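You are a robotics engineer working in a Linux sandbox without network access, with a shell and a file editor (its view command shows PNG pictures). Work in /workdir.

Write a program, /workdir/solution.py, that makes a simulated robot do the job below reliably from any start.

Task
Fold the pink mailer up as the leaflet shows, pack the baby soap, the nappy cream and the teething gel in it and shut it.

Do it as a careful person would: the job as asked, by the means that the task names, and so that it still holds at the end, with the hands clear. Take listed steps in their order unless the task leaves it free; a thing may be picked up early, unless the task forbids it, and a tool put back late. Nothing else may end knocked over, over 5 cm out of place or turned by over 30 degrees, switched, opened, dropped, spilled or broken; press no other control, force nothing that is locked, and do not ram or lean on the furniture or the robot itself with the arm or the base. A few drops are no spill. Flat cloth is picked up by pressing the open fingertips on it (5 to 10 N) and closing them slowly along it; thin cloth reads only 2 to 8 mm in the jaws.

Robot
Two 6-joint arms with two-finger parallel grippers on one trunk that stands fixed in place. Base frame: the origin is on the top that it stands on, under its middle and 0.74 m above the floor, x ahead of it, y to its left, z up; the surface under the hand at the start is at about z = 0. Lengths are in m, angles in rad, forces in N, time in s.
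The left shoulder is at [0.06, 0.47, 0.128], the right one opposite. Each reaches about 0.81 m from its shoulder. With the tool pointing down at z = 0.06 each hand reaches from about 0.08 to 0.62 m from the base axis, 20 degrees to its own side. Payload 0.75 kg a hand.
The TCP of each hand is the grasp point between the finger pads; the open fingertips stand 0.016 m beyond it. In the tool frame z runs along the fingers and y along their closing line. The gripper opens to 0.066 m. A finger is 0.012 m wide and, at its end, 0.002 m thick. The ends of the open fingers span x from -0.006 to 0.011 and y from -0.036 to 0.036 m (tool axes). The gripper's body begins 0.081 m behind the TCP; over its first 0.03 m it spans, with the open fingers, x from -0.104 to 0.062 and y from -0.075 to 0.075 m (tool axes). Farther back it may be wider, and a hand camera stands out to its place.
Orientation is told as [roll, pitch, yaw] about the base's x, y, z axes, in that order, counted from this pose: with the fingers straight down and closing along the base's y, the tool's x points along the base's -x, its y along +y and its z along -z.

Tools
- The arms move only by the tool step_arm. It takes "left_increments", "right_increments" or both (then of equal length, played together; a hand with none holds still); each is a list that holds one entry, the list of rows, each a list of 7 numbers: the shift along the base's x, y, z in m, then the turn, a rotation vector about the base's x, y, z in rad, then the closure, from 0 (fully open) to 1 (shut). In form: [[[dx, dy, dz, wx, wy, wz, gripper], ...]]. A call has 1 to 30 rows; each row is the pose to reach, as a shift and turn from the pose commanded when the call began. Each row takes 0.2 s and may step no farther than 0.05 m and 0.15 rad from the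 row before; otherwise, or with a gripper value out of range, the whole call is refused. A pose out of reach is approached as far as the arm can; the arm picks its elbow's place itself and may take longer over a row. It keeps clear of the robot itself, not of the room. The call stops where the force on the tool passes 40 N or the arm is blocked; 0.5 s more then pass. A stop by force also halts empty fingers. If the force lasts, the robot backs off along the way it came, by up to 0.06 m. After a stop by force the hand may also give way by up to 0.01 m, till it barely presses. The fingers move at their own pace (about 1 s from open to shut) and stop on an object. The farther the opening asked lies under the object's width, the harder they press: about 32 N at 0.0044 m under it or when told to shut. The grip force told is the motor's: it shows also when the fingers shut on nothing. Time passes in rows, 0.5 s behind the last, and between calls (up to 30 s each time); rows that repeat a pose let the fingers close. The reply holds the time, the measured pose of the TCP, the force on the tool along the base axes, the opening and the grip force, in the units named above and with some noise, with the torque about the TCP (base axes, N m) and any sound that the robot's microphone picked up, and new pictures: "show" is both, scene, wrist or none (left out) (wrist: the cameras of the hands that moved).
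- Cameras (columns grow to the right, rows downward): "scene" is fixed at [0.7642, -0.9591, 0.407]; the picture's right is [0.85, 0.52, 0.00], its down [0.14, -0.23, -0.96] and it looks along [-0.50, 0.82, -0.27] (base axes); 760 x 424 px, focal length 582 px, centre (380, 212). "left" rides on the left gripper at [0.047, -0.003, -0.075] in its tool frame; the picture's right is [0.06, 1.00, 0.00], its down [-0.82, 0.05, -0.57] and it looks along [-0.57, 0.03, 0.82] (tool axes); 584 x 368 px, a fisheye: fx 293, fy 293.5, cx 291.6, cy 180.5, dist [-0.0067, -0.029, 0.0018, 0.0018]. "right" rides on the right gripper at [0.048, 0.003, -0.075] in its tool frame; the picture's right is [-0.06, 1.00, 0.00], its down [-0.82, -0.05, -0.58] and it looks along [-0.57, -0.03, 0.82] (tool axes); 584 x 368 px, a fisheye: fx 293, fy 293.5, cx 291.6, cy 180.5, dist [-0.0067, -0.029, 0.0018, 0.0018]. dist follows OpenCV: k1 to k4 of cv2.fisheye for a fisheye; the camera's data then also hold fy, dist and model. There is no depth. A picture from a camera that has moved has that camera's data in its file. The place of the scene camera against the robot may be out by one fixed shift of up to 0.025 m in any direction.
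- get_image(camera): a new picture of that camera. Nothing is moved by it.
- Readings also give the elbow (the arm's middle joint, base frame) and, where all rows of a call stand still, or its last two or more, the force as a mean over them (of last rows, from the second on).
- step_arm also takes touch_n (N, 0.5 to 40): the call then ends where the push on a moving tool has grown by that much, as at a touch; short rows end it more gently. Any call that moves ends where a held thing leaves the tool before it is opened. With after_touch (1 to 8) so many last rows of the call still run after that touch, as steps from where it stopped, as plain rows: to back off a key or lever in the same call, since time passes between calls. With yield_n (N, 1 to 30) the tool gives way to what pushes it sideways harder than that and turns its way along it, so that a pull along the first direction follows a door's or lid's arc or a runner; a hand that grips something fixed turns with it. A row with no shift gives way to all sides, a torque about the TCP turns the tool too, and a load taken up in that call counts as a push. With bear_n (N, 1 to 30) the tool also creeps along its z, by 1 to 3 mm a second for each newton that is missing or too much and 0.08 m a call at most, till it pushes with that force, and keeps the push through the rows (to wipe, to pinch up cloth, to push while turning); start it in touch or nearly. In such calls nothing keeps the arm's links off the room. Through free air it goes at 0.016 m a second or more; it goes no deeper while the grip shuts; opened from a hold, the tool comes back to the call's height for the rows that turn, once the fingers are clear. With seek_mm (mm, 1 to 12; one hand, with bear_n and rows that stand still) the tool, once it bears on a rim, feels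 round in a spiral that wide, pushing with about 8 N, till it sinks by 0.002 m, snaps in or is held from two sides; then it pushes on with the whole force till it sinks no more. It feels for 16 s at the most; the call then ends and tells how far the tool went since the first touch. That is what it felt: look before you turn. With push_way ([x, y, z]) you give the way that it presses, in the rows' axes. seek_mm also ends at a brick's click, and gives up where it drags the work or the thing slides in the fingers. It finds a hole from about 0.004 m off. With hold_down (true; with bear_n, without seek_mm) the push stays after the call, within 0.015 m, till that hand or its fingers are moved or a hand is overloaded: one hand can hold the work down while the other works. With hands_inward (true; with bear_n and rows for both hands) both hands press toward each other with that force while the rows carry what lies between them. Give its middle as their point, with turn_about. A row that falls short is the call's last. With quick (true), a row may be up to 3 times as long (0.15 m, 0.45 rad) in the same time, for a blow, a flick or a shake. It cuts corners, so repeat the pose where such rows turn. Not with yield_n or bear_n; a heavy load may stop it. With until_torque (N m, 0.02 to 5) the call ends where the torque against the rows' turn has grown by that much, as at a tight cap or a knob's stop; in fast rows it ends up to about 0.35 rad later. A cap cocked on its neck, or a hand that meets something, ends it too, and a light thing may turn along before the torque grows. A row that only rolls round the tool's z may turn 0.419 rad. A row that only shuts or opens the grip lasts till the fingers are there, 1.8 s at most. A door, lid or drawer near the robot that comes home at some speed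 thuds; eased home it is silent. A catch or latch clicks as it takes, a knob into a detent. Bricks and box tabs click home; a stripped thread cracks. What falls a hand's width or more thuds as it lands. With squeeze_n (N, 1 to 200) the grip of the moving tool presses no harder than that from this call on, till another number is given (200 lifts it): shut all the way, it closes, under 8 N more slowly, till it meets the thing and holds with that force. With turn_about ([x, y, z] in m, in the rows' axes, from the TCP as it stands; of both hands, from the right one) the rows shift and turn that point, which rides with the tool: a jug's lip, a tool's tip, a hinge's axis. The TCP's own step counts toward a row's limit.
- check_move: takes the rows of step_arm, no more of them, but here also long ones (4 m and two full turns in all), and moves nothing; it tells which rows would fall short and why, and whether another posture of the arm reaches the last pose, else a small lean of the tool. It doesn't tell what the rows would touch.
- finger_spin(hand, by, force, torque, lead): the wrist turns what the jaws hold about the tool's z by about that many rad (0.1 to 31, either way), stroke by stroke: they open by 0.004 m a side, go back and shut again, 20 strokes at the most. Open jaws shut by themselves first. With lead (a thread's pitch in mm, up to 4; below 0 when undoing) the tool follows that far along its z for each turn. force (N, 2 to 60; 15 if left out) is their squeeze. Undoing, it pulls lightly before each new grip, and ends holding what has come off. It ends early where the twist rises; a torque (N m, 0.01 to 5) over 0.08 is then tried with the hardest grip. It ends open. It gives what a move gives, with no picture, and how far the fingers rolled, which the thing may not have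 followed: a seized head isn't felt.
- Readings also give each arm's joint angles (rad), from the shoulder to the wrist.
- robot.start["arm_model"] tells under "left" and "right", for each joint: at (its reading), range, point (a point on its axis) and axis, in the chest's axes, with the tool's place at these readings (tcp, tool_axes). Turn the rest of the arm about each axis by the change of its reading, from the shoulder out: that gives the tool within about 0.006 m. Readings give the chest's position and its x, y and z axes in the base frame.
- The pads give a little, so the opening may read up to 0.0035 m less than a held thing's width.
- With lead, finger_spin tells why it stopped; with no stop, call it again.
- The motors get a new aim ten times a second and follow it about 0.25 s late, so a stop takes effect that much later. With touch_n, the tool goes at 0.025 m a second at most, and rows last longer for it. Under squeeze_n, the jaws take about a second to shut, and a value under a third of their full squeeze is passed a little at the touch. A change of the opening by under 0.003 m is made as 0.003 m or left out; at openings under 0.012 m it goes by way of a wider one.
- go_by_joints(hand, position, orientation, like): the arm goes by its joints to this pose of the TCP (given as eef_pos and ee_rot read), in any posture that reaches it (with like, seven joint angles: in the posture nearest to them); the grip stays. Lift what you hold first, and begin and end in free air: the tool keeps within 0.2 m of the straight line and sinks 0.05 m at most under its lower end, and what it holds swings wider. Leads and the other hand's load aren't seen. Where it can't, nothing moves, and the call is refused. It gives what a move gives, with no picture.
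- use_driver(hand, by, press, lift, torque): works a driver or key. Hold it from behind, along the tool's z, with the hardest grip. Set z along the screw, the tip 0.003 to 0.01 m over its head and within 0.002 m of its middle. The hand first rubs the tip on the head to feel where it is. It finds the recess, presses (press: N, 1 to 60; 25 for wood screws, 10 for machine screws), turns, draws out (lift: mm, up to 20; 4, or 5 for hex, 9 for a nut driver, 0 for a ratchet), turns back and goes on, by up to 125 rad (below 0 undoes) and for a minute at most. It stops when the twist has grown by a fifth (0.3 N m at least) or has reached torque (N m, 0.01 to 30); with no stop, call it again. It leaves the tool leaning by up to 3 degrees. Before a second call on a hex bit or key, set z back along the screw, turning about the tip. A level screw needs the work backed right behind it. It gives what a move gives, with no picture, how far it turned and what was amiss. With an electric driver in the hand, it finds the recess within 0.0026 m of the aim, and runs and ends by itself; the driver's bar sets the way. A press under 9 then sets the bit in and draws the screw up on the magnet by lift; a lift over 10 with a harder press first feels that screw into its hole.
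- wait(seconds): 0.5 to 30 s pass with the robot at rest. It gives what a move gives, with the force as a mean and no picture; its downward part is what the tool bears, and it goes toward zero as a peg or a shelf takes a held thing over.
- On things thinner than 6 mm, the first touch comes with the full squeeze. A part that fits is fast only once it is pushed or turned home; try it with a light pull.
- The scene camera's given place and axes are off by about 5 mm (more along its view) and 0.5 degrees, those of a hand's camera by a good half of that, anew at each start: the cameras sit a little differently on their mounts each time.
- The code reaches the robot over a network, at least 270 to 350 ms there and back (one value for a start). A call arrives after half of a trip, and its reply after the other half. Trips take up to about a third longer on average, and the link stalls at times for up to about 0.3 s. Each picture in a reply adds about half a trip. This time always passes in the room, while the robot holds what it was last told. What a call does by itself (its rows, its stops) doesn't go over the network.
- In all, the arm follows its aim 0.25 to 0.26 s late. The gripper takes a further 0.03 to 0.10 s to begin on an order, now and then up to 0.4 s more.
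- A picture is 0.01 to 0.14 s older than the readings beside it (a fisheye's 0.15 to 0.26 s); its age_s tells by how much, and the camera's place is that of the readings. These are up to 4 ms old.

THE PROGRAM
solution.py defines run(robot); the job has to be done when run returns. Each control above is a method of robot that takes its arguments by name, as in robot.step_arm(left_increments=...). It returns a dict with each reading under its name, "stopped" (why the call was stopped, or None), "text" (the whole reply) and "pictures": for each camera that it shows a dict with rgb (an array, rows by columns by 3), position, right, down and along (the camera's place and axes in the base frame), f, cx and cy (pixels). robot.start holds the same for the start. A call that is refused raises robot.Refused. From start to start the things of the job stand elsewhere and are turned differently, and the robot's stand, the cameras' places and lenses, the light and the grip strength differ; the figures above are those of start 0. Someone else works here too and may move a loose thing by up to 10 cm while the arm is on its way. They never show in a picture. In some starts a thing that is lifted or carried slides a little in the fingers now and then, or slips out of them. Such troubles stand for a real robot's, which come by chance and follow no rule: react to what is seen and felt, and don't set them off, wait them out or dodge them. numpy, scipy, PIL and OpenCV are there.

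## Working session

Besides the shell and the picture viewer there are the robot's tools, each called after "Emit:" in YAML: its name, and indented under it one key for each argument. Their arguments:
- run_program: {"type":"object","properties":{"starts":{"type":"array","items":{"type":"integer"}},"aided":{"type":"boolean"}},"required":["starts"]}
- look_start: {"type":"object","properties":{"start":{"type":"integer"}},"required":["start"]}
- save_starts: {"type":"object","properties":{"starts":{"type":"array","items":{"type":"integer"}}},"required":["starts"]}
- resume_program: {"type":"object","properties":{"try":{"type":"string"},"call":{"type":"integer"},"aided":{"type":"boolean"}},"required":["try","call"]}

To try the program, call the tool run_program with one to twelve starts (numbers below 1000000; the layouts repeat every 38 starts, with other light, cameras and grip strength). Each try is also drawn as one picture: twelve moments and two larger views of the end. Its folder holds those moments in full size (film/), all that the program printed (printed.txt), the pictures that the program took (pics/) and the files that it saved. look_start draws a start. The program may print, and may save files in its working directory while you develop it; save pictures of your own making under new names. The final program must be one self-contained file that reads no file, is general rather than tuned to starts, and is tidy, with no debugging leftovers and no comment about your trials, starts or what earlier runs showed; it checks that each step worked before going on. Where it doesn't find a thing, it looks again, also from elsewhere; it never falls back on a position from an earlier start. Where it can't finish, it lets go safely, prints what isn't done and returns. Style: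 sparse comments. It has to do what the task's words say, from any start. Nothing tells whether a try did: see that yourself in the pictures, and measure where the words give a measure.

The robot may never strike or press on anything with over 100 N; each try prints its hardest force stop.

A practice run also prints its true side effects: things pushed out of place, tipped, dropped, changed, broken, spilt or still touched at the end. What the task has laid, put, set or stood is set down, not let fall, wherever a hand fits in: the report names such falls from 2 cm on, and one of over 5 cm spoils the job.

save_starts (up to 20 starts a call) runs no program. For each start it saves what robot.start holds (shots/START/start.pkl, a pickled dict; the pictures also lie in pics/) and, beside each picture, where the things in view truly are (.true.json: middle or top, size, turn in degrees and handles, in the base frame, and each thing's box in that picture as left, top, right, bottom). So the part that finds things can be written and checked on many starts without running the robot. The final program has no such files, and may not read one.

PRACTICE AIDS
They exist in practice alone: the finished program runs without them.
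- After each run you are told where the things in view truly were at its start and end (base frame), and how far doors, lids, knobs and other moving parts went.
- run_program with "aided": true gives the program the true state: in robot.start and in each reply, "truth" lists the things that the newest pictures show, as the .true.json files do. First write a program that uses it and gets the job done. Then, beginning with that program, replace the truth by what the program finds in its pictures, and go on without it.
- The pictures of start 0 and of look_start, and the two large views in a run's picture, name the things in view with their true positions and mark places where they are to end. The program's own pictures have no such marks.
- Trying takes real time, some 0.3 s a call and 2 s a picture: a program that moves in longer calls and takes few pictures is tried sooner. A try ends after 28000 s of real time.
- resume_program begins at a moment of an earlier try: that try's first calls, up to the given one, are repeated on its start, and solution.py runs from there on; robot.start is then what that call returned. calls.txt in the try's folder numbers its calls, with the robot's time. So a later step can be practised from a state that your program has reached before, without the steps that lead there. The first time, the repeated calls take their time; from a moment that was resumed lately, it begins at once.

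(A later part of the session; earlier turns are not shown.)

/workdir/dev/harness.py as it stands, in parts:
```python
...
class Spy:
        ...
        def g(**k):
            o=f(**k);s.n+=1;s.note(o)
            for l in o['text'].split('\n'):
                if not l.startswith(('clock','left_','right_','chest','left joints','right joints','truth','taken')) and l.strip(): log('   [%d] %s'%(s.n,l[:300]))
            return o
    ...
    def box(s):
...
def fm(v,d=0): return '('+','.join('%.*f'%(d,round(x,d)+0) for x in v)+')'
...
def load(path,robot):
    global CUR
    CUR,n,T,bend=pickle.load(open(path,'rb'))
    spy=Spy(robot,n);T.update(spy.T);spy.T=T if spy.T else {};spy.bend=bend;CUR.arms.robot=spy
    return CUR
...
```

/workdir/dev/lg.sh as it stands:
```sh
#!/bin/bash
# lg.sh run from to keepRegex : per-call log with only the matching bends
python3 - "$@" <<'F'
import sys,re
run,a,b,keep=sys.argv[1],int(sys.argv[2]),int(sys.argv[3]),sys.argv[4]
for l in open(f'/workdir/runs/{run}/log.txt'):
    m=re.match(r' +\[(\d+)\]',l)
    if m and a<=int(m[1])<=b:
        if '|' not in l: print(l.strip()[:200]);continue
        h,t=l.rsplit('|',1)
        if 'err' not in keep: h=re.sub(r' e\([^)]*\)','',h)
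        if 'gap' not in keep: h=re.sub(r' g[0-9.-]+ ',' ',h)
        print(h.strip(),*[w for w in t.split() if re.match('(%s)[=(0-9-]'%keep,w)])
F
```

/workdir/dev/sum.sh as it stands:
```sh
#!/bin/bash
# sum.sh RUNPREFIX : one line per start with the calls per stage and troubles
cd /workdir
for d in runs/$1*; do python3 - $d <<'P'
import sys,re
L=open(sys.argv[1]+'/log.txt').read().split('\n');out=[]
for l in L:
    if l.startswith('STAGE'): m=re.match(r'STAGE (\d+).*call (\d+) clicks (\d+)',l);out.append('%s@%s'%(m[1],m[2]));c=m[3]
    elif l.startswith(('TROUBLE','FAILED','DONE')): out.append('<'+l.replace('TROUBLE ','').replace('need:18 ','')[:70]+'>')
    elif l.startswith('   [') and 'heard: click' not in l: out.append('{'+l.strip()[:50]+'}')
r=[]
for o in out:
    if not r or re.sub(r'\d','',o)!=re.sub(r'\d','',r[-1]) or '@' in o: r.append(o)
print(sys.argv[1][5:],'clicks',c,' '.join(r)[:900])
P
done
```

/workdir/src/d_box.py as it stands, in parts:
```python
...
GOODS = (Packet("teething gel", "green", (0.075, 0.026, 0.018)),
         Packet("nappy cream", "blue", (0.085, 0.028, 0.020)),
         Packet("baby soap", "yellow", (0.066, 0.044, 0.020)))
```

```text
start 10: the program ran to its end; ended at 1173 s after 689 calls; force stops 0; side effects: none; picture: runs/060_start10/film.png
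truly, at the start (base frame, m): pink mailer middle [0.193, -0.04, 0.002], turned 66.0 degrees; baby soap middle [0.232, 0.262, 0.014], turned 92.0 degrees; pink mailer inside top [0.189, -0.038, 0.003], turned 66.0 degrees; nappy cream middle [0.15, 0.259, 0.014], turned 92.0 degrees; teething gel middle [0.07, 0.257, 0.013], turned 92.0 degrees; gift tray middle [0.15, 0.259, 0.006], turned 92.0 degrees; pink mailer right inner wall middle [0.274, 0.139, 0.002], turned to 0.0 degrees (shut 90.0, open 0.0); pink mailer right wall top middle [0.26, 0.109, 0.002], turned to 0.0 degrees (shut 90.0, open 0.0); pink mailer right back ear middle [0.164, 0.105, 0.002], turned to 0.0 degrees (shut 90.0, open 0.0); pink mailer right outer wall middle [0.246, 0.078, 0.002], turned to -0.0 degrees (shut 90.0, open 0.0); pink mailer left front ear middle [0.221, -0.184, 0.002], turned to -0.0 degrees (shut 90.0, open 0.0); pink mailer right lid wing middle [0.08, 0.132, 0.002], turned to 0.0 degrees (shut 90.0, open 0.0); pink mailer right front ear middle [0.32, 0.034, 0.002], turned to -0.0 degrees (shut 90.0, open 0.0); pink mailer left inner wall middle [0.112, -0.218, 0.002], turned to 0.0 degrees (shut 90.0, open 0.0); pink mailer left wall top middle [0.126, -0.188, 0.002], turned to 0.0 degrees (shut 90.0, open 0.0)
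truly, at the end (base frame, m): pink mailer middle [0.255, 0.026, 0.002], turned 90.0 degrees; pink mailer inside top [0.251, 0.026, 0.003], turned 90.0 degrees; pink mailer right wall top middle [0.256, 0.121, 0.063], turned to 87.9 degrees (shut 90.0, open 0.0); pink mailer right outer wall middle [0.256, 0.125, 0.032], turned to 89.6 degrees (shut 90.0, open 0.0); pink mailer right lid wing middle [0.255, 0.112, 0.038], turned to 92.4 degrees (shut 90.0, open 0.0); pink mailer right inner wall middle [0.256, 0.118, 0.033], turned to 91.4 degrees (shut 90.0, open 0.0); gift tray middle [0.15, 0.259, 0.006], turned 92.0 degrees; pink mailer left wall top middle [0.254, -0.069, 0.063], turned to 80.5 degrees (shut 90.0, open 0.0); pink mailer left outer wall middle [0.254, -0.072, 0.032], turned to 89.6 degrees (shut 90.0, open 0.0); pink mailer left inner wall middle [0.254, -0.065, 0.034], turned to 98.8 degrees (shut 90.0, open 0.0); pink mailer left lid wing middle [0.254, -0.06, 0.038], turned to 92.1 degrees (shut 90.0, open 0.0); pink mailer lid middle [0.255, 0.026, 0.061], turned to 90.6 degrees (shut 90.0, open 0.0); pink mailer tuck flap middle [0.309, 0.026, 0.032], turned to 89.0 degrees (shut 90.0, open 0.0); pink mailer front wall middle [0.312, 0.026, 0.032], turned to 89.1 degrees (shut 90.0, open 0.0); pink mailer back wall middle [0.199, 0.027, 0.032], turned to 91.3 degrees (shut 90.0, open 0.0)
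truly, parts that move: pink mailer right inner wall turns from 90 (shut) to 0 (open) degrees: 0 at the start, 0 to 99.8 on the way, 91.4 at the end; pink mailer right wall top turns from 90 (shut) to 0 (open) degrees: 0 at the start, -0.7 to 98.2 on the way, 87.9 at the end; pink mailer right back ear turns from 90 (shut) to 0 (open) degrees: 0 at the start, -28.3 to 172 on the way, 89.5 at the end; pink mailer right outer wall turns from 90 (shut) to 0 (open) degrees: -0 at the start, -1 to 90.5 on the way, 89.6 at the end; pink mailer left front ear turns from 90 (shut) to 0 (open) degrees: -0 at the start, -44.4 to 172 on the way, 89.5 at the end; pink mailer right lid wing turns from 90 (shut) to 0 (open) degrees: 0 at the start, 0 to 172 on the way, 92.4 at the end; pink mailer right front ear turns from 90 (shut) to 0 (open) degrees: -0 at the start, -44.4 to 172 on the way, 89.5 at the end; pink mailer left inner wall turns from 90 (shut) to 0 (open) degrees: 0 at the start, 0 to 102.5 on the way, 98.8 at the end

start 11: the program ran to its end; ended at 1268 s after 719 calls; force stops 0; side effects: none; picture: runs/060_start11/film.png
truly, at the start (base frame, m): pink mailer middle [0.207, -0.019, 0.002], turned 86.0 degrees; baby soap middle [0.231, 0.303, 0.014], turned 94.0 degrees; pink mailer inside top [0.203, -0.019, 0.003], turned 86.0 degrees; nappy cream middle [0.149, 0.298, 0.014], turned 94.0 degrees; teething gel middle [0.069, 0.293, 0.013], turned 94.0 degrees; gift tray middle [0.149, 0.298, 0.006], turned 94.0 degrees; pink mailer right inner wall middle [0.219, 0.177, 0.002], turned to 0.0 degrees (shut 90.0, open 0.0); pink mailer left inner wall middle [0.194, -0.215, 0.002], turned to 0.0 degrees (shut 90.0, open 0.0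); pink mailer right wall top middle [0.217, 0.144, 0.002], turned to 0.0 degrees (shut 90.0, open 0.0); pink mailer left front ear middle [0.284, -0.144, 0.002], turned to -0.0 degrees (shut 90.0, open 0.0); pink mailer left wall top middle [0.196, -0.181, 0.002], turned to 0.0 degrees (shut 90.0, open 0.0); pink mailer right outer wall middle [0.215, 0.11, 0.002], turned to -0.0 degrees (shut 90.0, open 0.0); pink mailer right front ear middle [0.3, 0.095, 0.002], turned to -0.0 degrees (shut 90.0, open 0.0); pink mailer left outer wall middle [0.198, -0.148, 0.002], turned to -0.0 degrees (shut 90.0, open 0.0); pink mailer right back ear middle [0.129, 0.106, 0.002], turned to 0.0 degrees (shut 90.0, open 0.0)
truly, at the end (base frame, m): pink mailer middle [0.247, 0.034, 0.002], turned 89.0 degrees; pink mailer inside top [0.243, 0.034, 0.003], turned 89.0 degrees; pink mailer right wall top middle [0.248, 0.129, 0.062], turned to 93.4 degrees (shut 90.0, open 0.0); pink mailer right outer wall middle [0.248, 0.132, 0.032], turned to 89.6 degrees (shut 90.0, open 0.0); pink mailer right inner wall middle [0.248, 0.125, 0.032], turned to 85.9 degrees (shut 90.0, open 0.0); pink mailer right lid wing middle [0.247, 0.116, 0.038], turned to 100.5 degrees (shut 90.0, open 0.0); gift tray middle [0.149, 0.298, 0.006], turned 94.0 degrees; pink mailer left wall top middle [0.246, -0.062, 0.063], turned to 82.0 degrees (shut 90.0, open 0.0); pink mailer left outer wall middle [0.246, -0.065, 0.032], turned to 89.6 degrees (shut 90.0, open 0.0); pink mailer left inner wall middle [0.246, -0.058, 0.033], turned to 97.3 degrees (shut 90.0, open 0.0); pink mailer left lid wing middle [0.245, -0.052, 0.038], turned to 92.8 degrees (shut 90.0, open 0.0); pink mailer lid middle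 [0.247, 0.034, 0.06], turned to 91.2 degrees (shut 90.0, open 0.0); pink mailer front wall middle [0.304, 0.033, 0.032], turned to 89.2 degrees (shut 90.0, open 0.0); pink mailer tuck flap middle [0.301, 0.033, 0.031], turned to 88.3 degrees (shut 90.0, open 0.0); pink mailer back wall middle [0.191, 0.034, 0.032], turned to 91.2 degrees (shut 90.0, open 0.0)
truly, parts that move: pink mailer right inner wall turns from 90 (shut) to 0 (open) degrees: 0 at the start, 0 to 102 on the way, 85.9 at the end; pink mailer left inner wall turns from 90 (shut) to 0 (open) degrees: 0 at the start, 0 to 101.9 on the way, 97.3 at the end; pink mailer right wall top turns from 90 (shut) to 0 (open) degrees: 0 at the start, -0.6 to 98.4 on the way, 93.4 at the end; pink mailer left front ear turns from 90 (shut) to 0 (open) degrees: -0 at the start, -68.8 to 172 on the way, 89.5 at the end; pink mailer left wall top turns from 90 (shut) to 0 (open) degrees: 0 at the start, -0.8 to 98.6 on the way, 82 at the end; pink mailer right outer wall turns from 90 (shut) to 0 (open) degrees: -0 at the start, -1.1 to 90.5 on the way, 89.6 at the end; pink mailer right front ear turns from 90 (shut) to 0 (open) degrees: -0 at the start, -68.8 to 172 on the way, 89.5 at the end; pink mailer left outer wall turns from 90 (shut) to 0 (open) degrees: -0 at the start, -0.7 to 90.5 on the way, 89.6 at the end

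start 12: the program ran to its end; ended at 1186 s after 680 calls; force stops 0; side effects: none; picture: runs/060_start12/film.png
truly, at the start (base frame, m): pink mailer middle [0.201, -0.068, 0.002], turned 88.0 degrees; baby soap middle [0.226, 0.323, 0.014], turned 109.0 degrees; pink mailer inside top [0.197, -0.067, 0.003], turned 88.0 degrees; nappy cream middle [0.148, 0.297, 0.014], turned 109.0 degrees; teething gel middle [0.072, 0.271, 0.013], turned 109.0 degrees; pink mailer left inner wall middle [0.195, -0.264, 0.002], turned to 0.0 degrees (shut 90.0, open 0.0); pink mailer left front ear middle [0.283, -0.19, 0.002], turned to -0.0 degrees (shut 90.0, open 0.0); pink mailer left wall top middle [0.196, -0.23, 0.002], turned to 0.0 degrees (shut 90.0, open 0.0); gift tray middle [0.148, 0.297, 0.006], turned 109.0 degrees; pink mailer left outer wall middle [0.197, -0.197, 0.002], turned to -0.0 degrees (shut 90.0, open 0.0); pink mailer right inner wall middle [0.207, 0.128, 0.002], turned to 0.0 degrees (shut 90.0, open 0.0); pink mailer right wall top middle [0.206, 0.095, 0.002], turned to 0.0 degrees (shut 90.0, open 0.0)
truly, at the end (base frame, m): pink mailer middle [0.25, 0.028, 0.002], turned 90.0 degrees; pink mailer inside top [0.246, 0.028, 0.003], turned 90.0 degrees; pink mailer right wall top middle [0.251, 0.123, 0.063], turned to 81.1 degrees (shut 90.0, open 0.0); pink mailer right outer wall middle [0.251, 0.126, 0.032], turned to 89.6 degrees (shut 90.0, open 0.0); gift tray middle [0.148, 0.297, 0.006], turned 109.0 degrees; pink mailer right inner wall middle [0.251, 0.119, 0.034], turned to 98.1 degrees (shut 90.0, open 0.0); pink mailer right lid wing middle [0.25, 0.112, 0.038], turned to 97.9 degrees (shut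 90.0, open 0.0); pink mailer left wall top middle [0.249, -0.067, 0.063], turned to 89.6 degrees (shut 90.0, open 0.0); pink mailer left outer wall middle [0.249, -0.071, 0.032], turned to 89.5 degrees (shut 90.0, open 0.0); pink mailer left inner wall middle [0.25, -0.063, 0.033], turned to 89.7 degrees (shut 90.0, open 0.0); pink mailer left lid wing middle [0.249, -0.058, 0.038], turned to 92.5 degrees (shut 90.0, open 0.0); pink mailer lid middle [0.25, 0.028, 0.06], turned to 91.2 degrees (shut 90.0, open 0.0); pink mailer front wall middle [0.307, 0.027, 0.032], turned to 89.1 degrees (shut 90.0, open 0.0); pink mailer tuck flap middle [0.304, 0.027, 0.031], turned to 88.4 degrees (shut 90.0, open 0.0); pink mailer back wall middle [0.194, 0.028, 0.032], turned to 91.2 degrees (shut 90.0, open 0.0)
truly, parts that move: pink mailer left inner wall turns from 90 (shut) to 0 (open) degrees: 0 at the start, 0 to 101.7 on the way, 89.7 at the end; pink mailer left front ear turns from 90 (shut) to 0 (open) degrees: -0 at the start, -71 to 172 on the way, 89.5 at the end; pink mailer left wall top turns from 90 (shut) to 0 (open) degrees: 0 at the start, -0.7 to 98.9 on the way, 89.6 at the end; pink mailer left outer wall turns from 90 (shut) to 0 (open) degrees: -0 at the start, -0.3 to 90.4 on the way, 89.5 at the end; pink mailer right inner wall turns from 90 (shut) to 0 (open) degrees: 0 at the start, 0 to 100.6 on the way, 98.1 at the end; pink mailer right wall top turns from 90 (shut) to 0 (open) degrees: 0 at the start, -0.6 to 98.2 on the way, 81.1 at the end; pink mailer right front ear turns from 90 (shut) to 0 (open) degrees: -0 at the start, -71 to 172 on the way, 89.5 at the end; pink mailer right outer wall turns from 90 (shut) to 0 (open) degrees: -0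 at the start, -1 to 90.5 on the way, 89.6 at the end

start 14: the program ran to its end; ended at 1248 s after 692 calls; force stops 0; side effects: none; picture: runs/060_start14/film.png
truly, at the start (base frame, m): pink mailer middle [0.202, -0.087, 0.002], turned 68.0 degrees; baby soap middle [0.164, 0.315, 0.014], turned 112.0 degrees; pink mailer inside top [0.199, -0.086, 0.003], turned 68.0 degrees; nappy cream middle [0.088, 0.284, 0.014], turned 112.0 degrees; teething gel middle [0.014, 0.254, 0.013], turned 112.0 degrees; pink mailer left front ear middle [0.238, -0.23, 0.002], turned to -0.0 degrees (shut 90.0, open 0.0); pink mailer left inner wall middle [0.131, -0.27, 0.002], turned to 0.0 degrees (shut 90.0, open 0.0); pink mailer left wall top middle [0.143, -0.239, 0.002], turned to 0.0 degrees (shut 90.0, open 0.0); gift tray middle [0.088, 0.284, 0.006], turned 112.0 degrees; pink mailer left outer wall middle [0.155, -0.207, 0.002], turned to -0.0 degrees (shut 90.0, open 0.0); pink mailer front wall middle [0.283, -0.119, 0.002], turned to 0.0 degrees (shut 90.0, open 0.0)
truly, at the end (base frame, m): pink mailer middle [0.25, 0.027, 0.002], turned 90.0 degrees; pink mailer inside top [0.246, 0.027, 0.003], turned 90.0 degrees; pink mailer right wall top middle [0.251, 0.122, 0.063], turned to 89.8 degrees (shut 90.0, open 0.0); pink mailer right outer wall middle [0.251, 0.126, 0.032], turned to 89.5 degrees (shut 90.0, open 0.0); pink mailer right inner wall middle [0.251, 0.118, 0.033], turned to 89.6 degrees (shut 90.0, open 0.0); pink mailer right lid wing middle [0.25, 0.11, 0.038], turned to 101.0 degrees (shut 90.0, open 0.0); pink mailer left wall top middle [0.25, -0.068, 0.063], turned to 87.9 degrees (shut 90.0, open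 0.0); pink mailer left outer wall middle [0.25, -0.072, 0.032], turned to 89.5 degrees (shut 90.0, open 0.0); pink mailer left inner wall middle [0.25, -0.064, 0.033], turned to 91.4 degrees (shut 90.0, open 0.0); pink mailer left lid wing middle [0.25, -0.056, 0.038], turned to 100.4 degrees (shut 90.0, open 0.0); gift tray middle [0.088, 0.284, 0.006], turned 112.0 degrees; pink mailer lid middle [0.25, 0.027, 0.06], turned to 91.2 degrees (shut 90.0, open 0.0); pink mailer front wall middle [0.307, 0.027, 0.032], turned to 89.1 degrees (shut 90.0, open 0.0); pink mailer tuck flap middle [0.304, 0.027, 0.031], turned to 88.4 degrees (shut 90.0, open 0.0); pink mailer back wall middle [0.195, 0.027, 0.032], turned to 91.2 degrees (shut 90.0, open 0.0)
truly, parts that move: pink mailer left front ear turns from 90 (shut) to 0 (open) degrees: -0 at the start, -69.5 to 172 on the way, 89.5 at the end; pink mailer left inner wall turns from 90 (shut) to 0 (open) degrees: 0 at the start, 0 to 101.4 on the way, 91.4 at the end; pink mailer left wall top turns from 90 (shut) to 0 (open) degrees: 0 at the start, -0.5 to 98.7 on the way, 87.9 at the end; pink mailer left outer wall turns from 90 (shut) to 0 (open) degrees: -0 at the start, -0.2 to 90.4 on the way, 89.5 at the end; pink mailer front wall turns from 90 (shut) to 0 (open) degrees: 0 at the start, 0 to 158.4 on the way, 89.1 at the end; pink mailer right inner wall turns from 90 (shut) to 0 (open) degrees: 0 at the start, 0 to 100.7 on the way, 89.6 at the end; pink mailer right wall top turns from 90 (shut) to 0 (open) degrees: 0 at the start, -0.6 to 98.6 on the way, 89.8 at the end; pink mailer right outer wall turns from 90 (shut) to 0 (open) degrees: -0 at the start, -1.4 to 90.5 on the way, 89.5 at the end

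start 15: the program ran to its end; ended at 1202 s after 679 calls; force stops 0; side effects: none; picture: runs/060_start15/film.png
truly, at the start (base frame, m): pink mailer middle [0.184, -0.082, 0.002], turned 90.0 degrees; baby soap middle [0.18, 0.253, 0.014], turned 85.0 degrees; pink mailer inside top [0.18, -0.082, 0.003], turned 90.0 degrees; nappy cream middle [0.098, 0.26, 0.014], turned 85.0 degrees; teething gel middle [0.018, 0.267, 0.013], turned 85.0 degrees; pink mailer left inner wall middle [0.185, -0.278, 0.002], turned to 0.0 degrees (shut 90.0, open 0.0); pink mailer left front ear middle [0.27, -0.201, 0.002], turned to -0.0 degrees (shut 90.0, open 0.0); pink mailer left wall top middle [0.185, -0.245, 0.002], turned to 0.0 degrees (shut 90.0, open 0.0); gift tray middle [0.098, 0.26, 0.006], turned 85.0 degrees; pink mailer left outer wall middle [0.184, -0.211, 0.002], turned to -0.0 degrees (shut 90.0, open 0.0); pink mailer right inner wall middle [0.182, 0.114, 0.002], turned to 0.0 degrees (shut 90.0, open 0.0); pink mailer left back ear middle [0.099, -0.202, 0.002], turned to 0.0 degrees (shut 90.0, open 0.0)
truly, at the end (base frame, m): pink mailer middle [0.239, 0.026, 0.002], turned 90.0 degrees; pink mailer inside top [0.235, 0.026, 0.003], turned 90.0 degrees; pink mailer right wall top middle [0.238, 0.121, 0.062], turned to 93.6 degrees (shut 90.0, open 0.0); pink mailer right outer wall middle [0.238, 0.124, 0.032], turned to 89.6 degrees (shut 90.0, open 0.0); pink mailer right inner wall middle [0.238, 0.117, 0.032], turned to 85.7 degrees (shut 90.0, open 0.0); pink mailer right lid wing middle [0.238, 0.109, 0.038], turned to 100.9 degrees (shut 90.0, open 0.0); pink mailer left wall top middle [0.24, -0.069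, 0.063], turned to 81.6 degrees (shut 90.0, open 0.0); gift tray middle [0.098, 0.26, 0.006], turned 85.0 degrees; pink mailer left outer wall middle [0.24, -0.073, 0.032], turned to 89.6 degrees (shut 90.0, open 0.0); pink mailer left inner wall middle [0.24, -0.065, 0.034], turned to 97.7 degrees (shut 90.0, open 0.0); pink mailer left lid wing middle [0.239, -0.057, 0.038], turned to 101.0 degrees (shut 90.0, open 0.0); pink mailer lid middle [0.239, 0.026, 0.06], turned to 91.2 degrees (shut 90.0, open 0.0); pink mailer front wall middle [0.296, 0.026, 0.032], turned to 89.2 degrees (shut 90.0, open 0.0); pink mailer tuck flap middle [0.293, 0.026, 0.031], turned to 88.4 degrees (shut 90.0, open 0.0); pink mailer back wall middle [0.183, 0.026, 0.032], turned to 91.2 degrees (shut 90.0, open 0.0)
truly, parts that move: pink mailer left inner wall turns from 90 (shut) to 0 (open) degrees: 0 at the start, 0 to 102.3 on the way, 97.7 at the end; pink mailer left front ear turns from 90 (shut) to 0 (open) degrees: -0 at the start, -63.6 to 172 on the way, 89.5 at the end; pink mailer left wall top turns from 90 (shut) to 0 (open) degrees: 0 at the start, -0.8 to 98.5 on the way, 81.6 at the end; pink mailer left outer wall turns from 90 (shut) to 0 (open) degrees: -0 at the start, -0.3 to 90.4 on the way, 89.6 at the end; pink mailer right inner wall turns from 90 (shut) to 0 (open) degrees: 0 at the start, 0 to 99.7 on the way, 85.7 at the end; pink mailer left back ear turns from 90 (shut) to 0 (open) degrees: 0 at the start, -40.3 to 172 on the way, 89.5 at the end; pink mailer right wall top turns from 90 (shut) to 0 (open) degrees: 0 at the start, -0.6 to 98.7 on the way, 93.6 at the end; pink mailer right front ear turns from 90 (shut) to 0 (open) degrees: -0 at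 the start, -63.6 to 172 on the way, 89.5 at the end

start 16: the program ran to its end; ended at 1373 s after 787 calls; force stops 1, the hardest at 40 N; side effects: none; picture: runs/060_start16/film.png
truly, at the start (base frame, m): pink mailer middle [0.212, -0.04, 0.002], turned 107.0 degrees; baby soap middle [0.235, 0.293, 0.014], turned 100.0 degrees; pink mailer inside top [0.208, -0.041, 0.003], turned 107.0 degrees; nappy cream middle [0.154, 0.278, 0.014], turned 100.0 degrees; teething gel middle [0.076, 0.264, 0.013], turned 100.0 degrees; pink mailer left inner wall middle [0.27, -0.227, 0.002], turned to 0.0 degrees (shut 90.0, open 0.0); gift tray middle [0.154, 0.278, 0.006], turned 100.0 degrees; pink mailer left wall top middle [0.26, -0.195, 0.002], turned to 0.0 degrees (shut 90.0, open 0.0); pink mailer right front ear middle [0.259, 0.1, 0.002], turned to -0.0 degrees (shut 90.0, open 0.0); pink mailer right inner wall middle [0.154, 0.148, 0.002], turned to 0.0 degrees (shut 90.0, open 0.0); pink mailer right wall top middle [0.164, 0.116, 0.002], turned to 0.0 degrees (shut 90.0, open 0.0); pink mailer left outer wall middle [0.25, -0.163, 0.002], turned to -0.0 degrees (shut 90.0, open 0.0); pink mailer left front ear middle [0.329, -0.129, 0.002], turned to -0.0 degrees (shut 90.0, open 0.0); pink mailer right outer wall middle [0.174, 0.084, 0.002], turned to -0.0 degrees (shut 90.0, open 0.0); pink mailer left back ear middle [0.166, -0.18, 0.002], turned to 0.0 degrees (shut 90.0, open 0.0)
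truly, at the end (base frame, m): pink mailer middle [0.254, 0.031, 0.002], turned 91.0 degrees; pink mailer inside top [0.25, 0.031, 0.003], turned 91.0 degrees; pink mailer right wall top middle [0.252, 0.126, 0.063], turned to 83.0 degrees (shut 90.0, open 0.0); pink mailer right outer wall middle [0.252, 0.129, 0.032], turned to 89.6 degrees (shut 90.0, open 0.0); gift tray middle [0.154, 0.278, 0.006], turned 100.0 degrees; pink mailer right inner wall middle [0.252, 0.122, 0.033], turned to 96.3 degrees (shut 90.0, open 0.0); pink mailer right lid wing middle [0.251, 0.116, 0.038], turned to 94.8 degrees (shut 90.0, open 0.0); pink mailer left wall top middle [0.256, -0.064, 0.063], turned to 81.2 degrees (shut 90.0, open 0.0); pink mailer left outer wall middle [0.256, -0.068, 0.032], turned to 89.6 degrees (shut 90.0, open 0.0); pink mailer left inner wall middle [0.256, -0.06, 0.034], turned to 98.1 degrees (shut 90.0, open 0.0); pink mailer left lid wing middle [0.255, -0.055, 0.038], turned to 93.5 degrees (shut 90.0, open 0.0); pink mailer lid middle [0.254, 0.031, 0.06], turned to 91.2 degrees (shut 90.0, open 0.0); pink mailer front wall middle [0.311, 0.032, 0.032], turned to 89.2 degrees (shut 90.0, open 0.0); pink mailer tuck flap middle [0.308, 0.032, 0.031], turned to 88.4 degrees (shut 90.0, open 0.0); pink mailer back wall middle [0.198, 0.03, 0.032], turned to 91.2 degrees (shut 90.0, open 0.0)
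truly, parts that move: pink mailer left inner wall turns from 90 (shut) to 0 (open) degrees: 0 at the start, 0 to 101.8 on the way, 98.1 at the end; pink mailer left wall top turns from 90 (shut) to 0 (open) degrees: 0 at the start, -0.6 to 96.3 on the way, 81.2 at the end; pink mailer right front ear turns from 90 (shut) to 0 (open) degrees: -0 at the start, -24.6 to 172 on the way, 89.5 at the end; pink mailer right inner wall turns from 90 (shut) to 0 (open) degrees: 0 at the start, 0 to 101.4 on the way, 96.3 at the end; pink mailer right wall top turns from 90 (shut) to 0 (open) degrees: 0 at the start, -0.6 to 98.2 on the way, 83 at the end; pink mailer left outer wall turns from 90 (shut) to 0 (open) degrees: -0 at the start, -0.3 to 90.4 on the way, 89.6 at the end; pink mailer left front ear turns from 90 (shut) to 0 (open) degrees: -0 at the start, -24.6 to 172 on the way, 89.5 at the end; pink mailer right outer wall turns from 90 (shut) to 0 (open) degrees: -0 at the start, -0.5 to 90.4 on the way, 89.6 at the end

start 17: the program ran to its end; ended at 1211 s after 668 calls; force stops 0; side effects: none; picture: runs/060_start17/film.png
truly, at the start (base frame, m): pink mailer middle [0.183, -0.018, 0.002], turned 86.0 degrees; baby soap middle [0.159, 0.294, 0.014], turned 88.0 degrees; pink mailer inside top [0.179, -0.017, 0.003], turned 86.0 degrees; nappy cream middle [0.077, 0.297, 0.014], turned 88.0 degrees; teething gel middle [-0.003, 0.299, 0.013], turned 88.0 degrees; pink mailer right inner wall middle [0.198, 0.178, 0.002], turned to 0.0 degrees (shut 90.0, open 0.0); pink mailer right wall top middle [0.195, 0.145, 0.002], turned to 0.0 degrees (shut 90.0, open 0.0); pink mailer right front ear middle [0.277, 0.096, 0.002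], turned to -0.0 degrees (shut 90.0, open 0.0); gift tray middle [0.077, 0.297, 0.006], turned 88.0 degrees; pink mailer right outer wall middle [0.193, 0.111, 0.002], turned to -0.0 degrees (shut 90.0, open 0.0); pink mailer right back ear middle [0.107, 0.108, 0.002], turned to 0.0 degrees (shut 90.0, open 0.0); pink mailer left inner wall middle [0.168, -0.213, 0.002], turned to 0.0 degrees (shut 90.0, open 0.0); pink mailer left front ear middle [0.26, -0.144, 0.002], turned to -0.0 degrees (shut 90.0, open 0.0); pink mailer left wall top middle [0.171, -0.18, 0.002], turned to 0.0 degrees (shut 90.0, open 0.0); pink mailer front wall middle [0.27, -0.024, 0.002], turned to 0.0 degrees (shut 90.0, open 0.0); pink mailer right lid wing middle [0.019, 0.104, 0.002], turned to 0.0 degrees (shut 90.0, open 0.0)
truly, at the end (base frame, m): pink mailer middle [0.256, 0.024, 0.002], turned 88.0 degrees; pink mailer inside top [0.252, 0.024, 0.003], turned 88.0 degrees; pink mailer right wall top middle [0.259, 0.119, 0.063], turned to 81.1 degrees (shut 90.0, open 0.0); pink mailer right outer wall middle [0.259, 0.122, 0.032], turned to 89.6 degrees (shut 90.0, open 0.0); pink mailer right inner wall middle [0.258, 0.115, 0.034], turned to 98.1 degrees (shut 90.0, open 0.0); pink mailer right lid wing middle [0.258, 0.11, 0.038], turned to 92.9 degrees (shut 90.0, open 0.0); pink mailer left wall top middle [0.253, -0.071, 0.063], turned to 88.2 degrees (shut 90.0, open 0.0); pink mailer left outer wall middle [0.253, -0.075, 0.032], turned to 89.5 degrees (shut 90.0, open 0.0); pink mailer left inner wall middle [0.253, -0.068, 0.033], turned to 91.1 degrees (shut 90.0, open 0.0); pink mailer left lid wing middle [0.253, -0.062, 0.038], turned to 92.2 degrees (shut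 90.0, open 0.0); gift tray middle [0.077, 0.297, 0.006], turned 88.0 degrees; pink mailer lid middle [0.255, 0.024, 0.06], turned to 91.2 degrees (shut 90.0, open 0.0); pink mailer front wall middle [0.313, 0.022, 0.032], turned to 89.2 degrees (shut 90.0, open 0.0); pink mailer tuck flap middle [0.31, 0.022, 0.031], turned to 88.4 degrees (shut 90.0, open 0.0); pink mailer back wall middle [0.2, 0.025, 0.032], turned to 91.2 degrees (shut 90.0, open 0.0)
truly, parts that move: pink mailer right inner wall turns from 90 (shut) to 0 (open) degrees: 0 at the start, 0 to 102 on the way, 98.1 at the end; pink mailer right wall top turns from 90 (shut) to 0 (open) degrees: 0 at the start, -0.6 to 98.4 on the way, 81.1 at the end; pink mailer right front ear turns from 90 (shut) to 0 (open) degrees: -0 at the start, -67.7 to 172 on the way, 89.5 at the end; pink mailer right outer wall turns from 90 (shut) to 0 (open) degrees: -0 at the start, -0.7 to 90.4 on the way, 89.6 at the end; pink mailer right back ear turns from 90 (shut) to 0 (open) degrees: 0 at the start, -44.7 to 172 on the way, 89.5 at the end; pink mailer left inner wall turns from 90 (shut) to 0 (open) degrees: 0 at the start, -0.1 to 100.6 on the way, 91.1 at the end; pink mailer left front ear turns from 90 (shut) to 0 (open) degrees: -0 at the start, -67.7 to 172 on the way, 89.5 at the end; pink mailer left wall top turns from 90 (shut) to 0 (open) degrees: 0 at the start, -0.5 to 99.2 on the way, 88.2 at the end

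start 18: the program ran to its end; ended at 1244 s after 712 calls; force stops 1, the hardest at 47 N; side effects: none; picture: runs/060_start18/film.png
truly, at the start (base frame, m): pink mailer middle [0.18, -0.004, 0.002], turned 68.0 degrees; baby soap middle [0.19, 0.325, 0.014], turned 110.0 degrees; pink mailer inside top [0.177, -0.003, 0.003], turned 68.0 degrees; nappy cream middle [0.113, 0.297, 0.014], turned 110.0 degrees; teething gel middle [0.037, 0.27, 0.013], turned 110.0 degrees; pink mailer right inner wall middle [0.253, 0.178, 0.002], turned to 0.0 degrees (shut 90.0, open 0.0); pink mailer right wall top middle [0.24, 0.147, 0.002], turned to 0.0 degrees (shut 90.0, open 0.0); gift tray middle [0.113, 0.297, 0.006], turned 110.0 degrees; pink mailer right outer wall middle [0.228, 0.115, 0.002], turned to -0.0 degrees (shut 90.0, open 0.0); pink mailer right back ear middle [0.145, 0.139, 0.002], turned to 0.0 degrees (shut 90.0, open 0.0); pink mailer right front ear middle [0.304, 0.075, 0.002], turned to -0.0 degrees (shut 90.0, open 0.0); pink mailer right lid wing middle [0.06, 0.161, 0.002], turned to 0.0 degrees (shut 90.0, open 0.0); pink mailer left front ear middle [0.216, -0.148, 0.002], turned to -0.0 degrees (shut 90.0, open 0.0)
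truly, at the end (base frame, m): pink mailer middle [0.25, 0.028, 0.002], turned 91.0 degrees; pink mailer inside top [0.246, 0.027, 0.003], turned 91.0 degrees; pink mailer right wall top middle [0.248, 0.123, 0.062], turned to 93.4 degrees (shut 90.0, open 0.0); pink mailer right outer wall middle [0.248, 0.126, 0.032], turned to 89.6 degrees (shut 90.0, open 0.0); pink mailer right lid wing middle [0.248, 0.113, 0.038], turned to 92.8 degrees (shut 90.0, open 0.0); pink mailer right inner wall middle [0.248, 0.119, 0.032], turned to 85.9 degrees (shut 90.0, open 0.0); pink mailer left wall top middle [0.252, -0.068, 0.063], turned to 83.9 degrees (shut 90.0, open 0.0); gift tray middle [0.113, 0.297, 0.006], turned 110.0 degrees; pink mailer left outer wall middle [0.252, -0.071, 0.032], turned to 89.6 degrees (shut 90.0, open 0.0); pink mailer left inner wall middle [0.252, -0.064, 0.033], turned to 95.4 degrees (shut 90.0, open 0.0); pink mailer left lid wing middle [0.251, -0.059, 0.038], turned to 92.0 degrees (shut 90.0, open 0.0); pink mailer lid middle [0.25, 0.028, 0.06], turned to 91.2 degrees (shut 90.0, open 0.0); pink mailer front wall middle [0.307, 0.029, 0.032], turned to 89.1 degrees (shut 90.0, open 0.0); pink mailer tuck flap middle [0.304, 0.029, 0.031], turned to 88.4 degrees (shut 90.0, open 0.0); pink mailer back wall middle [0.194, 0.027, 0.032], turned to 91.2 degrees (shut 90.0, open 0.0)
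truly, parts that move: pink mailer right inner wall turns from 90 (shut) to 0 (open) degrees: 0 at the start, 0 to 102.2 on the way, 85.9 at the end; pink mailer right wall top turns from 90 (shut) to 0 (open) degrees: 0 at the start, -0.7 to 98.1 on the way, 93.4 at the end; pink mailer right outer wall turns from 90 (shut) to 0 (open) degrees: -0 at the start, -1 to 90.5 on the way, 89.6 at the end; pink mailer right back ear turns from 90 (shut) to 0 (open) degrees: 0 at the start, -38.3 to 172 on the way, 89.5 at the end; pink mailer right front ear turns from 90 (shut) to 0 (open) degrees: -0 at the start, -69.4 to 172 on the way, 89.5 at the end; pink mailer right lid wing turns from 90 (shut) to 0 (open) degrees: 0 at the start, 0 to 172 on the way, 92.8 at the end; pink mailer left front ear turns from 90 (shut) to 0 (open) degrees: -0 at the start, -69.4 to 172 on the way, 89.5 at the end; pink mailer back wall turns from 90 (shut) to 0 (open) degrees: -0 at the start, -0.1 to 150.8 on the way, 91.2 at the end

start 19: the program ran to its end; ended at 1184 s after 655 calls; force stops 0; side effects: none; picture: runs/060_start19/film.png
truly, at the start (base frame, m): pink mailer middle [0.192, -0.014, 0.002], turned 110.0 degrees; baby soap middle [0.185, 0.296, 0.014], turned 98.0 degrees; pink mailer inside top [0.189, -0.015, 0.003], turned 110.0 degrees; nappy cream middle [0.104, 0.284, 0.014], turned 98.0 degrees; teething gel middle [0.025, 0.273, 0.013], turned 98.0 degrees; pink mailer front wall middle [0.274, 0.016, 0.002], turned to 0.0 degrees (shut 90.0, open 0.0); pink mailer left front ear middle [0.314, -0.097, 0.002], turned to -0.0 degrees (shut 90.0, open 0.0); pink mailer right front ear middle [0.232, 0.128, 0.002], turned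 to -0.0 degrees (shut 90.0, open 0.0); pink mailer left outer wall middle [0.237, -0.135, 0.002], turned to -0.0 degrees (shut 90.0, open 0.0); pink mailer left wall top middle [0.248, -0.167, 0.002], turned to 0.0 degrees (shut 90.0, open 0.0); pink mailer right outer wall middle [0.148, 0.107, 0.002], turned to -0.0 degrees (shut 90.0, open 0.0); pink mailer back wall middle [0.111, -0.044, 0.002], turned to -0.0 degrees (shut 90.0, open 0.0); pink mailer left inner wall middle [0.26, -0.198, 0.002], turned to 0.0 degrees (shut 90.0, open 0.0); pink mailer right wall top middle [0.137, 0.139, 0.002], turned to 0.0 degrees (shut 90.0, open 0.0); pink mailer left back ear middle [0.153, -0.156, 0.002], turned to 0.0 degrees (shut 90.0, open 0.0); pink mailer right back ear middle [0.071, 0.069, 0.002], turned to 0.0 degrees (shut 90.0, open 0.0)
truly, at the end (base frame, m): pink mailer middle [0.253, 0.025, 0.002], turned 90.0 degrees; pink mailer inside top [0.249, 0.025, 0.003], turned 90.0 degrees; pink mailer right wall top middle [0.253, 0.121, 0.063], turned to 81.5 degrees (shut 90.0, open 0.0); pink mailer right outer wall middle [0.253, 0.124, 0.032], turned to 89.6 degrees (shut 90.0, open 0.0); pink mailer right inner wall middle [0.253, 0.117, 0.034], turned to 97.8 degrees (shut 90.0, open 0.0); pink mailer right lid wing middle [0.252, 0.11, 0.038], turned to 95.4 degrees (shut 90.0, open 0.0); pink mailer left wall top middle [0.254, -0.07, 0.063], turned to 88.9 degrees (shut 90.0, open 0.0); gift tray middle [0.104, 0.285, 0.006], turned 98.0 degrees; pink mailer left outer wall middle [0.254, -0.073, 0.032], turned to 89.5 degrees (shut 90.0, open 0.0); pink mailer left inner wall middle [0.254, -0.066, 0.033], turned to 90.4 degrees (shut 90.0,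 open 0.0); pink mailer left lid wing middle [0.253, -0.06, 0.038], turned to 93.9 degrees (shut 90.0, open 0.0); pink mailer lid middle [0.253, 0.025, 0.06], turned to 91.2 degrees (shut 90.0, open 0.0); pink mailer front wall middle [0.31, 0.026, 0.032], turned to 89.2 degrees (shut 90.0, open 0.0); pink mailer tuck flap middle [0.307, 0.026, 0.031], turned to 88.4 degrees (shut 90.0, open 0.0); pink mailer back wall middle [0.197, 0.025, 0.032], turned to 91.2 degrees (shut 90.0, open 0.0)
truly, parts that move: pink mailer front wall turns from 90 (shut) to 0 (open) degrees: 0 at the start, 0 to 157.3 on the way, 89.2 at the end; pink mailer left front ear turns from 90 (shut) to 0 (open) degrees: -0 at the start, -65.8 to 172 on the way, 89.5 at the end; pink mailer right front ear turns from 90 (shut) to 0 (open) degrees: -0 at the start, -65.8 to 172 on the way, 89.5 at the end; pink mailer left outer wall turns from 90 (shut) to 0 (open) degrees: -0 at the start, -0.3 to 90.5 on the way, 89.5 at the end; pink mailer left wall top turns from 90 (shut) to 0 (open) degrees: 0 at the start, -0.7 to 99 on the way, 88.9 at the end; pink mailer right outer wall turns from 90 (shut) to 0 (open) degrees: -0 at the start, -1.6 to 90.4 on the way, 89.6 at the end; pink mailer back wall turns from 90 (shut) to 0 (open) degrees: -0 at the start, -0.1 to 152.8 on the way, 91.2 at the end; pink mailer left inner wall turns from 90 (shut) to 0 (open) degrees: 0 at the start, 0 to 100.5 on the way, 90.4 at the end
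```

```bash
cd /workdir; cp -r src dev/src_060; bash dev/sum.sh 060 | sed -E 's/ [0-9]+@[0-9]+/&/g; s/stopped in row [0-9]+ //g; s/\{\[[0-9]+\] stops so far[^}]*\}//g; s/ hand\): the /)/g' | cut -c1-620
```

```text
060_start10 clicks 4 0@0 1@38 2@119 3@163 4@241 5@291 6@325 7@361 8@397 9@439 10@500 11@535 12@647 <DONE>
060_start11 clicks 4 0@0 1@38 2@112 3@151 4@222 5@275 6@308 7@340 8@417 9@463 10@529 11@566 12@672 <DONE>
060_start12 clicks 4 0@0 1@38 2@115 3@155 4@235 5@282 6@314 7@346 8@385 9@427 {[434] (left)held thing} 10@491 11@530 12@637 <DONE>
060_start14 clicks 4 0@0 1@38 2@112 3@154 4@252 5@302 6@334 7@366 8@400 9@436 10@498 11@536 12@650 <DONE>
060_start15 clicks 4 0@0 1@38 2@109 3@155 4@229 5@276 6@309 7@340 8@376 9@415 10@480 11@518 12@635 {[662] (right)held thin} <DONE>
060_start16 clicks 4 0@0 1@38 2@118  {[151] (left)force on t} <crease:176 a move was stopped ((left)force>  3@210  4@360  5@412  6@444  7@475  8@509  9@550  {[557] (left)held thing}  10@610  11@646  12@747  <DONE>
060_start17 clicks 4 0@0 1@38 2@109 3@153 4@230 5@284 6@321 7@351 8@388 9@431 10@490 11@529 {[598] (left)held thin} <put:365 a move was stopped ((left)held th> 12@626 <DONE>
060_start18 clicks 4 0@0 1@38 2@111 3@155  {[225] (right)force on } <pry:134 a move was stopped ((right)force o>  4@266  5@319  6@354  7@383  8@420  9@462  {[469] (left)held thing}  10@523  11@561  12@666  <DONE>
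060_start19 clicks 4 0@0 1@38 2@111 3@154 4@230 5@281 6@317 7@348 8@380 9@421 {[428] (left)held thing} 10@483 11@521 12@615 <DONE>
060_start41 clicks 4 0@0 1@38 2@116 3@158 4@231 5@282 6@315 7@349 8@386 9@425 10@482 11@517 12@620 <DONE>
060_start8 clicks 4 0@0 1@38 2@113  {[153] (left)force on t} <crease:179 a move was stopped ((left)force>  3@211  {[351] (right)force on } <pry:134 a move was stopped ((right)force o>  {[393] (right)force on } <pry:134 a move was stopped ((right)force o>  4@435  5@486  6@518  7@547  8@581  9@622 {[623] stops so
060_start9 clicks 4 0@0 1@38 2@113 3@155 4@231 5@283 6@316 7@349 8@388 9@434 10@496 {[521] right hand out of reach, approached as far a} 11@535 12@641 <DONE>
```

```bash
cd /workdir && cat > dev/goods.py <<'E'
import sys,glob; sys.path[:0]=['/workdir/src','/workdir/dev']
from harness import *
for d in sorted(glob.glob('/workdir/runs/%s*'%sys.argv[1])):
    if not os.path.exists(d+'/ck_12.pkl'): continue
    J,n,T,b=pickle.load(open(d+'/ck_12.pkl','rb'))
    print(d[-8:],*[fm(J.box.pose.inv()(np.array(T[g.name]['centre'])+J.bias)*1000)+'t%s'%T[g.name].get('tilt') for g in GOODS])
E
python3 dev/goods.py 060; bash dev/lg.sh 060_start8 143 154 'F|fe\+|box'; bash dev/lg.sh 060_start16 144 151 'F|fe\+|box'; bash dev/lg.sh 060_start17 595 602 'gap'
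```

```text
_start10 (-1,-54,12)t0 (-3,53,13)t0 (-3,1,13)t0
_start11 (-1,-54,12)t0 (1,52,13)t0 (-3,2,13)t0
_start12 (-1,-50,12)t0 (-3,56,13)t0 (1,4,13)t0
_start14 (-4,-53,12)t0 (3,51,13)t0 (-5,2,13)t0
_start15 (-2,-52,12)t0 (-1,53,13)t0 (-7,1,13)t0
_start16 (3,-49,12)t0 (-5,57,13)t0 (-6,3,13)t0
_start17 (0,-54,12)t0 (1,53,13)t0 (-2,1,13)t0
_start18 (-3,-52,12)t0 (-6,53,13)t0 (-2,0,13)t0
_start19 (-2,-51,12)t0 (-2,55,13)t0 (-3,3,13)t0
_start41 (-2,-53,12)t0 (-3,53,13)t0 (-2,0,13)t0
0_start8 (0,-51,12)t0 (0,54,13)t0 (-5,3,13)t0
0_start9 (-3,-54,12)t0 (0,54,13)t0 (-6,-1,13)t0
[143] pinch:148 r@(103,-58,12) F(0,1,2) box(295,-92,2) F=12
[145] crease:173 r@(5,-57,46) F(4,-1,2) box(295,-92,2) F=131
[146] crease:176 r@(4,-57,46) F(3,0,3) box(295,-92,2) F=132
[147] crease:176 r@(3,-57,45) F(4,0,4) box(295,-92,2) F=134
[148] crease:176 r@(2,-57,44) F(2,-1,6) box(295,-92,2) F=136
[149] crease:176 r@(-1,-57,41) F(5,-1,11) box(295,-92,2) F=140 fe+=-9
[150] crease:176 r@(-3,-57,38) F(9,1,12) box(294,-92,2) F=145 fe+=-21
[151] crease:176 r@(-5,-57,36) F(9,0,15) box(294,-92,2) F=149 fe+=-34
[152] crease:176 r@(-8,-57,32) F(10,3,10) box(294,-92,2) F=156 fe+=-59
[153] stops so far: 1, the hardest at 40 N
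[153] stopped in row 1 (left hand): the force on the tool passed its limit at 40 N (the readings are from after the stop); the commanded pose is now the measured one
[153] crease:179 r@(-7,-57,29) F(0,1,5) box(293,-93,2) F=158 fe+=-67
[154] stops so far: 1, the hardest at 40 N
[154] withdraw:82 l@(-36,95,96) F(1,-3,0) box(293,-93,2) F=157 fe+=-63
[144] pinch:148 r@(102,-63,12) F(-4,0,0) box(309,-87,2) F=13
[146] crease:173 r@(3,-58,47) F(5,1,3) box(308,-87,2) F=130
[147] crease:176 r@(2,-58,46) F(3,0,3) box(308,-87,2) F=132
[148] crease:176 r@(0,-58,44) F(4,1,6) box(308,-87,2) F=135
[149] crease:176 r@(-1,-58,43) F(3,0,6) box(308,-87,2) F=137 fe+=-4
[150] crease:176 r@(-4,-58,40) F(8,1,12) box(308,-87,2) F=142 fe+=-12
[151] stops so far: 1, the hardest at 40 N
[151] stopped in row 1 (left hand): the force on the tool passed its limit at 40 N (the readings are from after the stop); the commanded pose is now the measured one
[151] crease:176 r@(-5,-58,37) F(-1,0,4) box(307,-87,2) F=145 fe+=-25
[595] pick:337 l@(-109,260,11) F(1,0,1) g61.9
[596] pick:341 l@(-109,259,10) F(0,-1,9) g43.0
[598] stopped in row 22 (left hand): the held thing left the tool; the commanded pose is now the measured one
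[598] put:365 l@(49,267,55) F(-2,1,0) g1.5
[599] set_free:88 l@(50,266,56) F(0,0,-1) g0.0
[600] set_free:92 l@(50,266,56) F(0,0,-1) g10.0
[601] withdraw:82 l@(70,278,152) F(-1,0,-2) g10.0
```

```bash
cd /workdir && for d in runs/056* runs/060*; do echo -n "${d##*t}: "; grep -E "LOOK.*lift_wing" $d/log.txt | sed -E 's/.* w-=([-0-9]+) err.*/\1/' | tr '\n' ' '; echo -n "| "; done; echo; bash dev/lg.sh 060_start18 196 226 'w-|err' | cut -c1-90
```

```text
2: -0 6 15 50 | 26: 0 18 47 | 31: 0 18 48 | 5: -0 15 47 | 10: 0 17 47 | 11: 0 16 49 | 12: -0 17 49 | 14: -0 0 9 47 | 15: 0 15 47 | 16: -0 15 50 | 17: -0 17 48 | 18: -0 17 17 48 | 19: -0 14 49 | 41: -0 17 47 | 8: -0 0 17 16 17 49 | 9: 0 17 49 | 
[196] pry:130 r@(-179,-119,14) e(0,0,0) F(-1,-16,-2)
[197] pry:130 r@(-179,-119,15) e(0,0,0) F(-1,-14,-2)
[198] pry:130 r@(-179,-119,17) e(0,0,0) F(-1,-12,-2) w-=4
[199] pry:130 r@(-179,-119,21) e(0,0,0) F(0,-10,-3) w-=8
[200] pry:130 r@(-179,-118,25) e(0,0,0) F(1,-11,-1) w-=13
[201] pry:130 r@(-179,-117,27) e(0,0,-1) F(0,-10,-1) w-=16
[202] pry:130 r@(-179,-116,32) e(0,0,1) F(1,-10,1) w-=21
[203] pry:130 r@(-179,-115,34) e(0,0,-1) F(0,-8,-1) w-=24
[204] pry:130 r@(-179,-114,37) e(0,0,-1) F(0,-10,1) w-=28
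[205] pry:130 r@(-179,-112,41) e(0,0,0) F(0,-8,1) w-=32
[206] pry:130 r@(-179,-110,43) e(0,-1,-1) F(0,-8,2) w-=35
[207] pry:130 r@(-179,-108,46) e(0,0,0) F(0,-7,1) w-=40
[208] pry:130 r@(-179,-106,48) e(0,-1,-1) F(2,-9,3) w-=42
[209] pry:134 r@(-180,-125,71) e(-1,1,0) F(0,0,-3) w-=17
[210] look:36 r@(-180,-184,116) e(0,1,1) F(0,1,-2) w-=17
[213] land:59 r@(-182,-124,20) e(-2,0,-1) F(0,1,1) w-=17
[214] land:59 r@(-178,-125,21) e(1,0,1) F(0,-1,-2) w-=17
[215] land:59 r@(-178,-124,21) e(1,0,1) F(0,0,0) w-=17
[216] land:59 r@(-179,-124,20) e(0,1,0) F(-1,1,1) w-=17
[217] land:60 r@(-181,-124,17) e(-1,1,-1) F(1,0,1) w-=17
[218] land:63 r@(-180,-124,16) e(-1,1,-1) F(0,0,2) w-=17
[219] land:63 r@(-181,-124,15) e(-2,0,-1) F(0,1,2) w-=17
[220] land:63 r@(-181,-124,15) e(-2,0,-1) F(-1,1,1) w-=17
[221] land:63 r@(-182,-124,14) e(-2,0,-1) F(0,0,2) w-=17
[222] land:63 r@(-182,-124,13) e(-2,0,-1) F(0,-2,4) w-=17
[223] land:63 r@(-182,-125,13) e(-2,0,0) F(-3,-6,12) w-=17
[224] land:65 r@(-182,-124,13) e(0,0,0) F(0,-2,5) w-=17
[225] stops so far: 1, the hardest at 47 N
[225] stopped in row 3 (right hand): the force on the tool passed its limit at 47 N (the r
[225] pry:134 r@(-178,-122,13) e(0,0,0) F(1,1,-1) w-=17
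[226] stops so far: 1, the hardest at 47 N
[226] withdraw:82 l@(-150,56,102) e(0,-6,11) F(0,-4,0) w-=17
```

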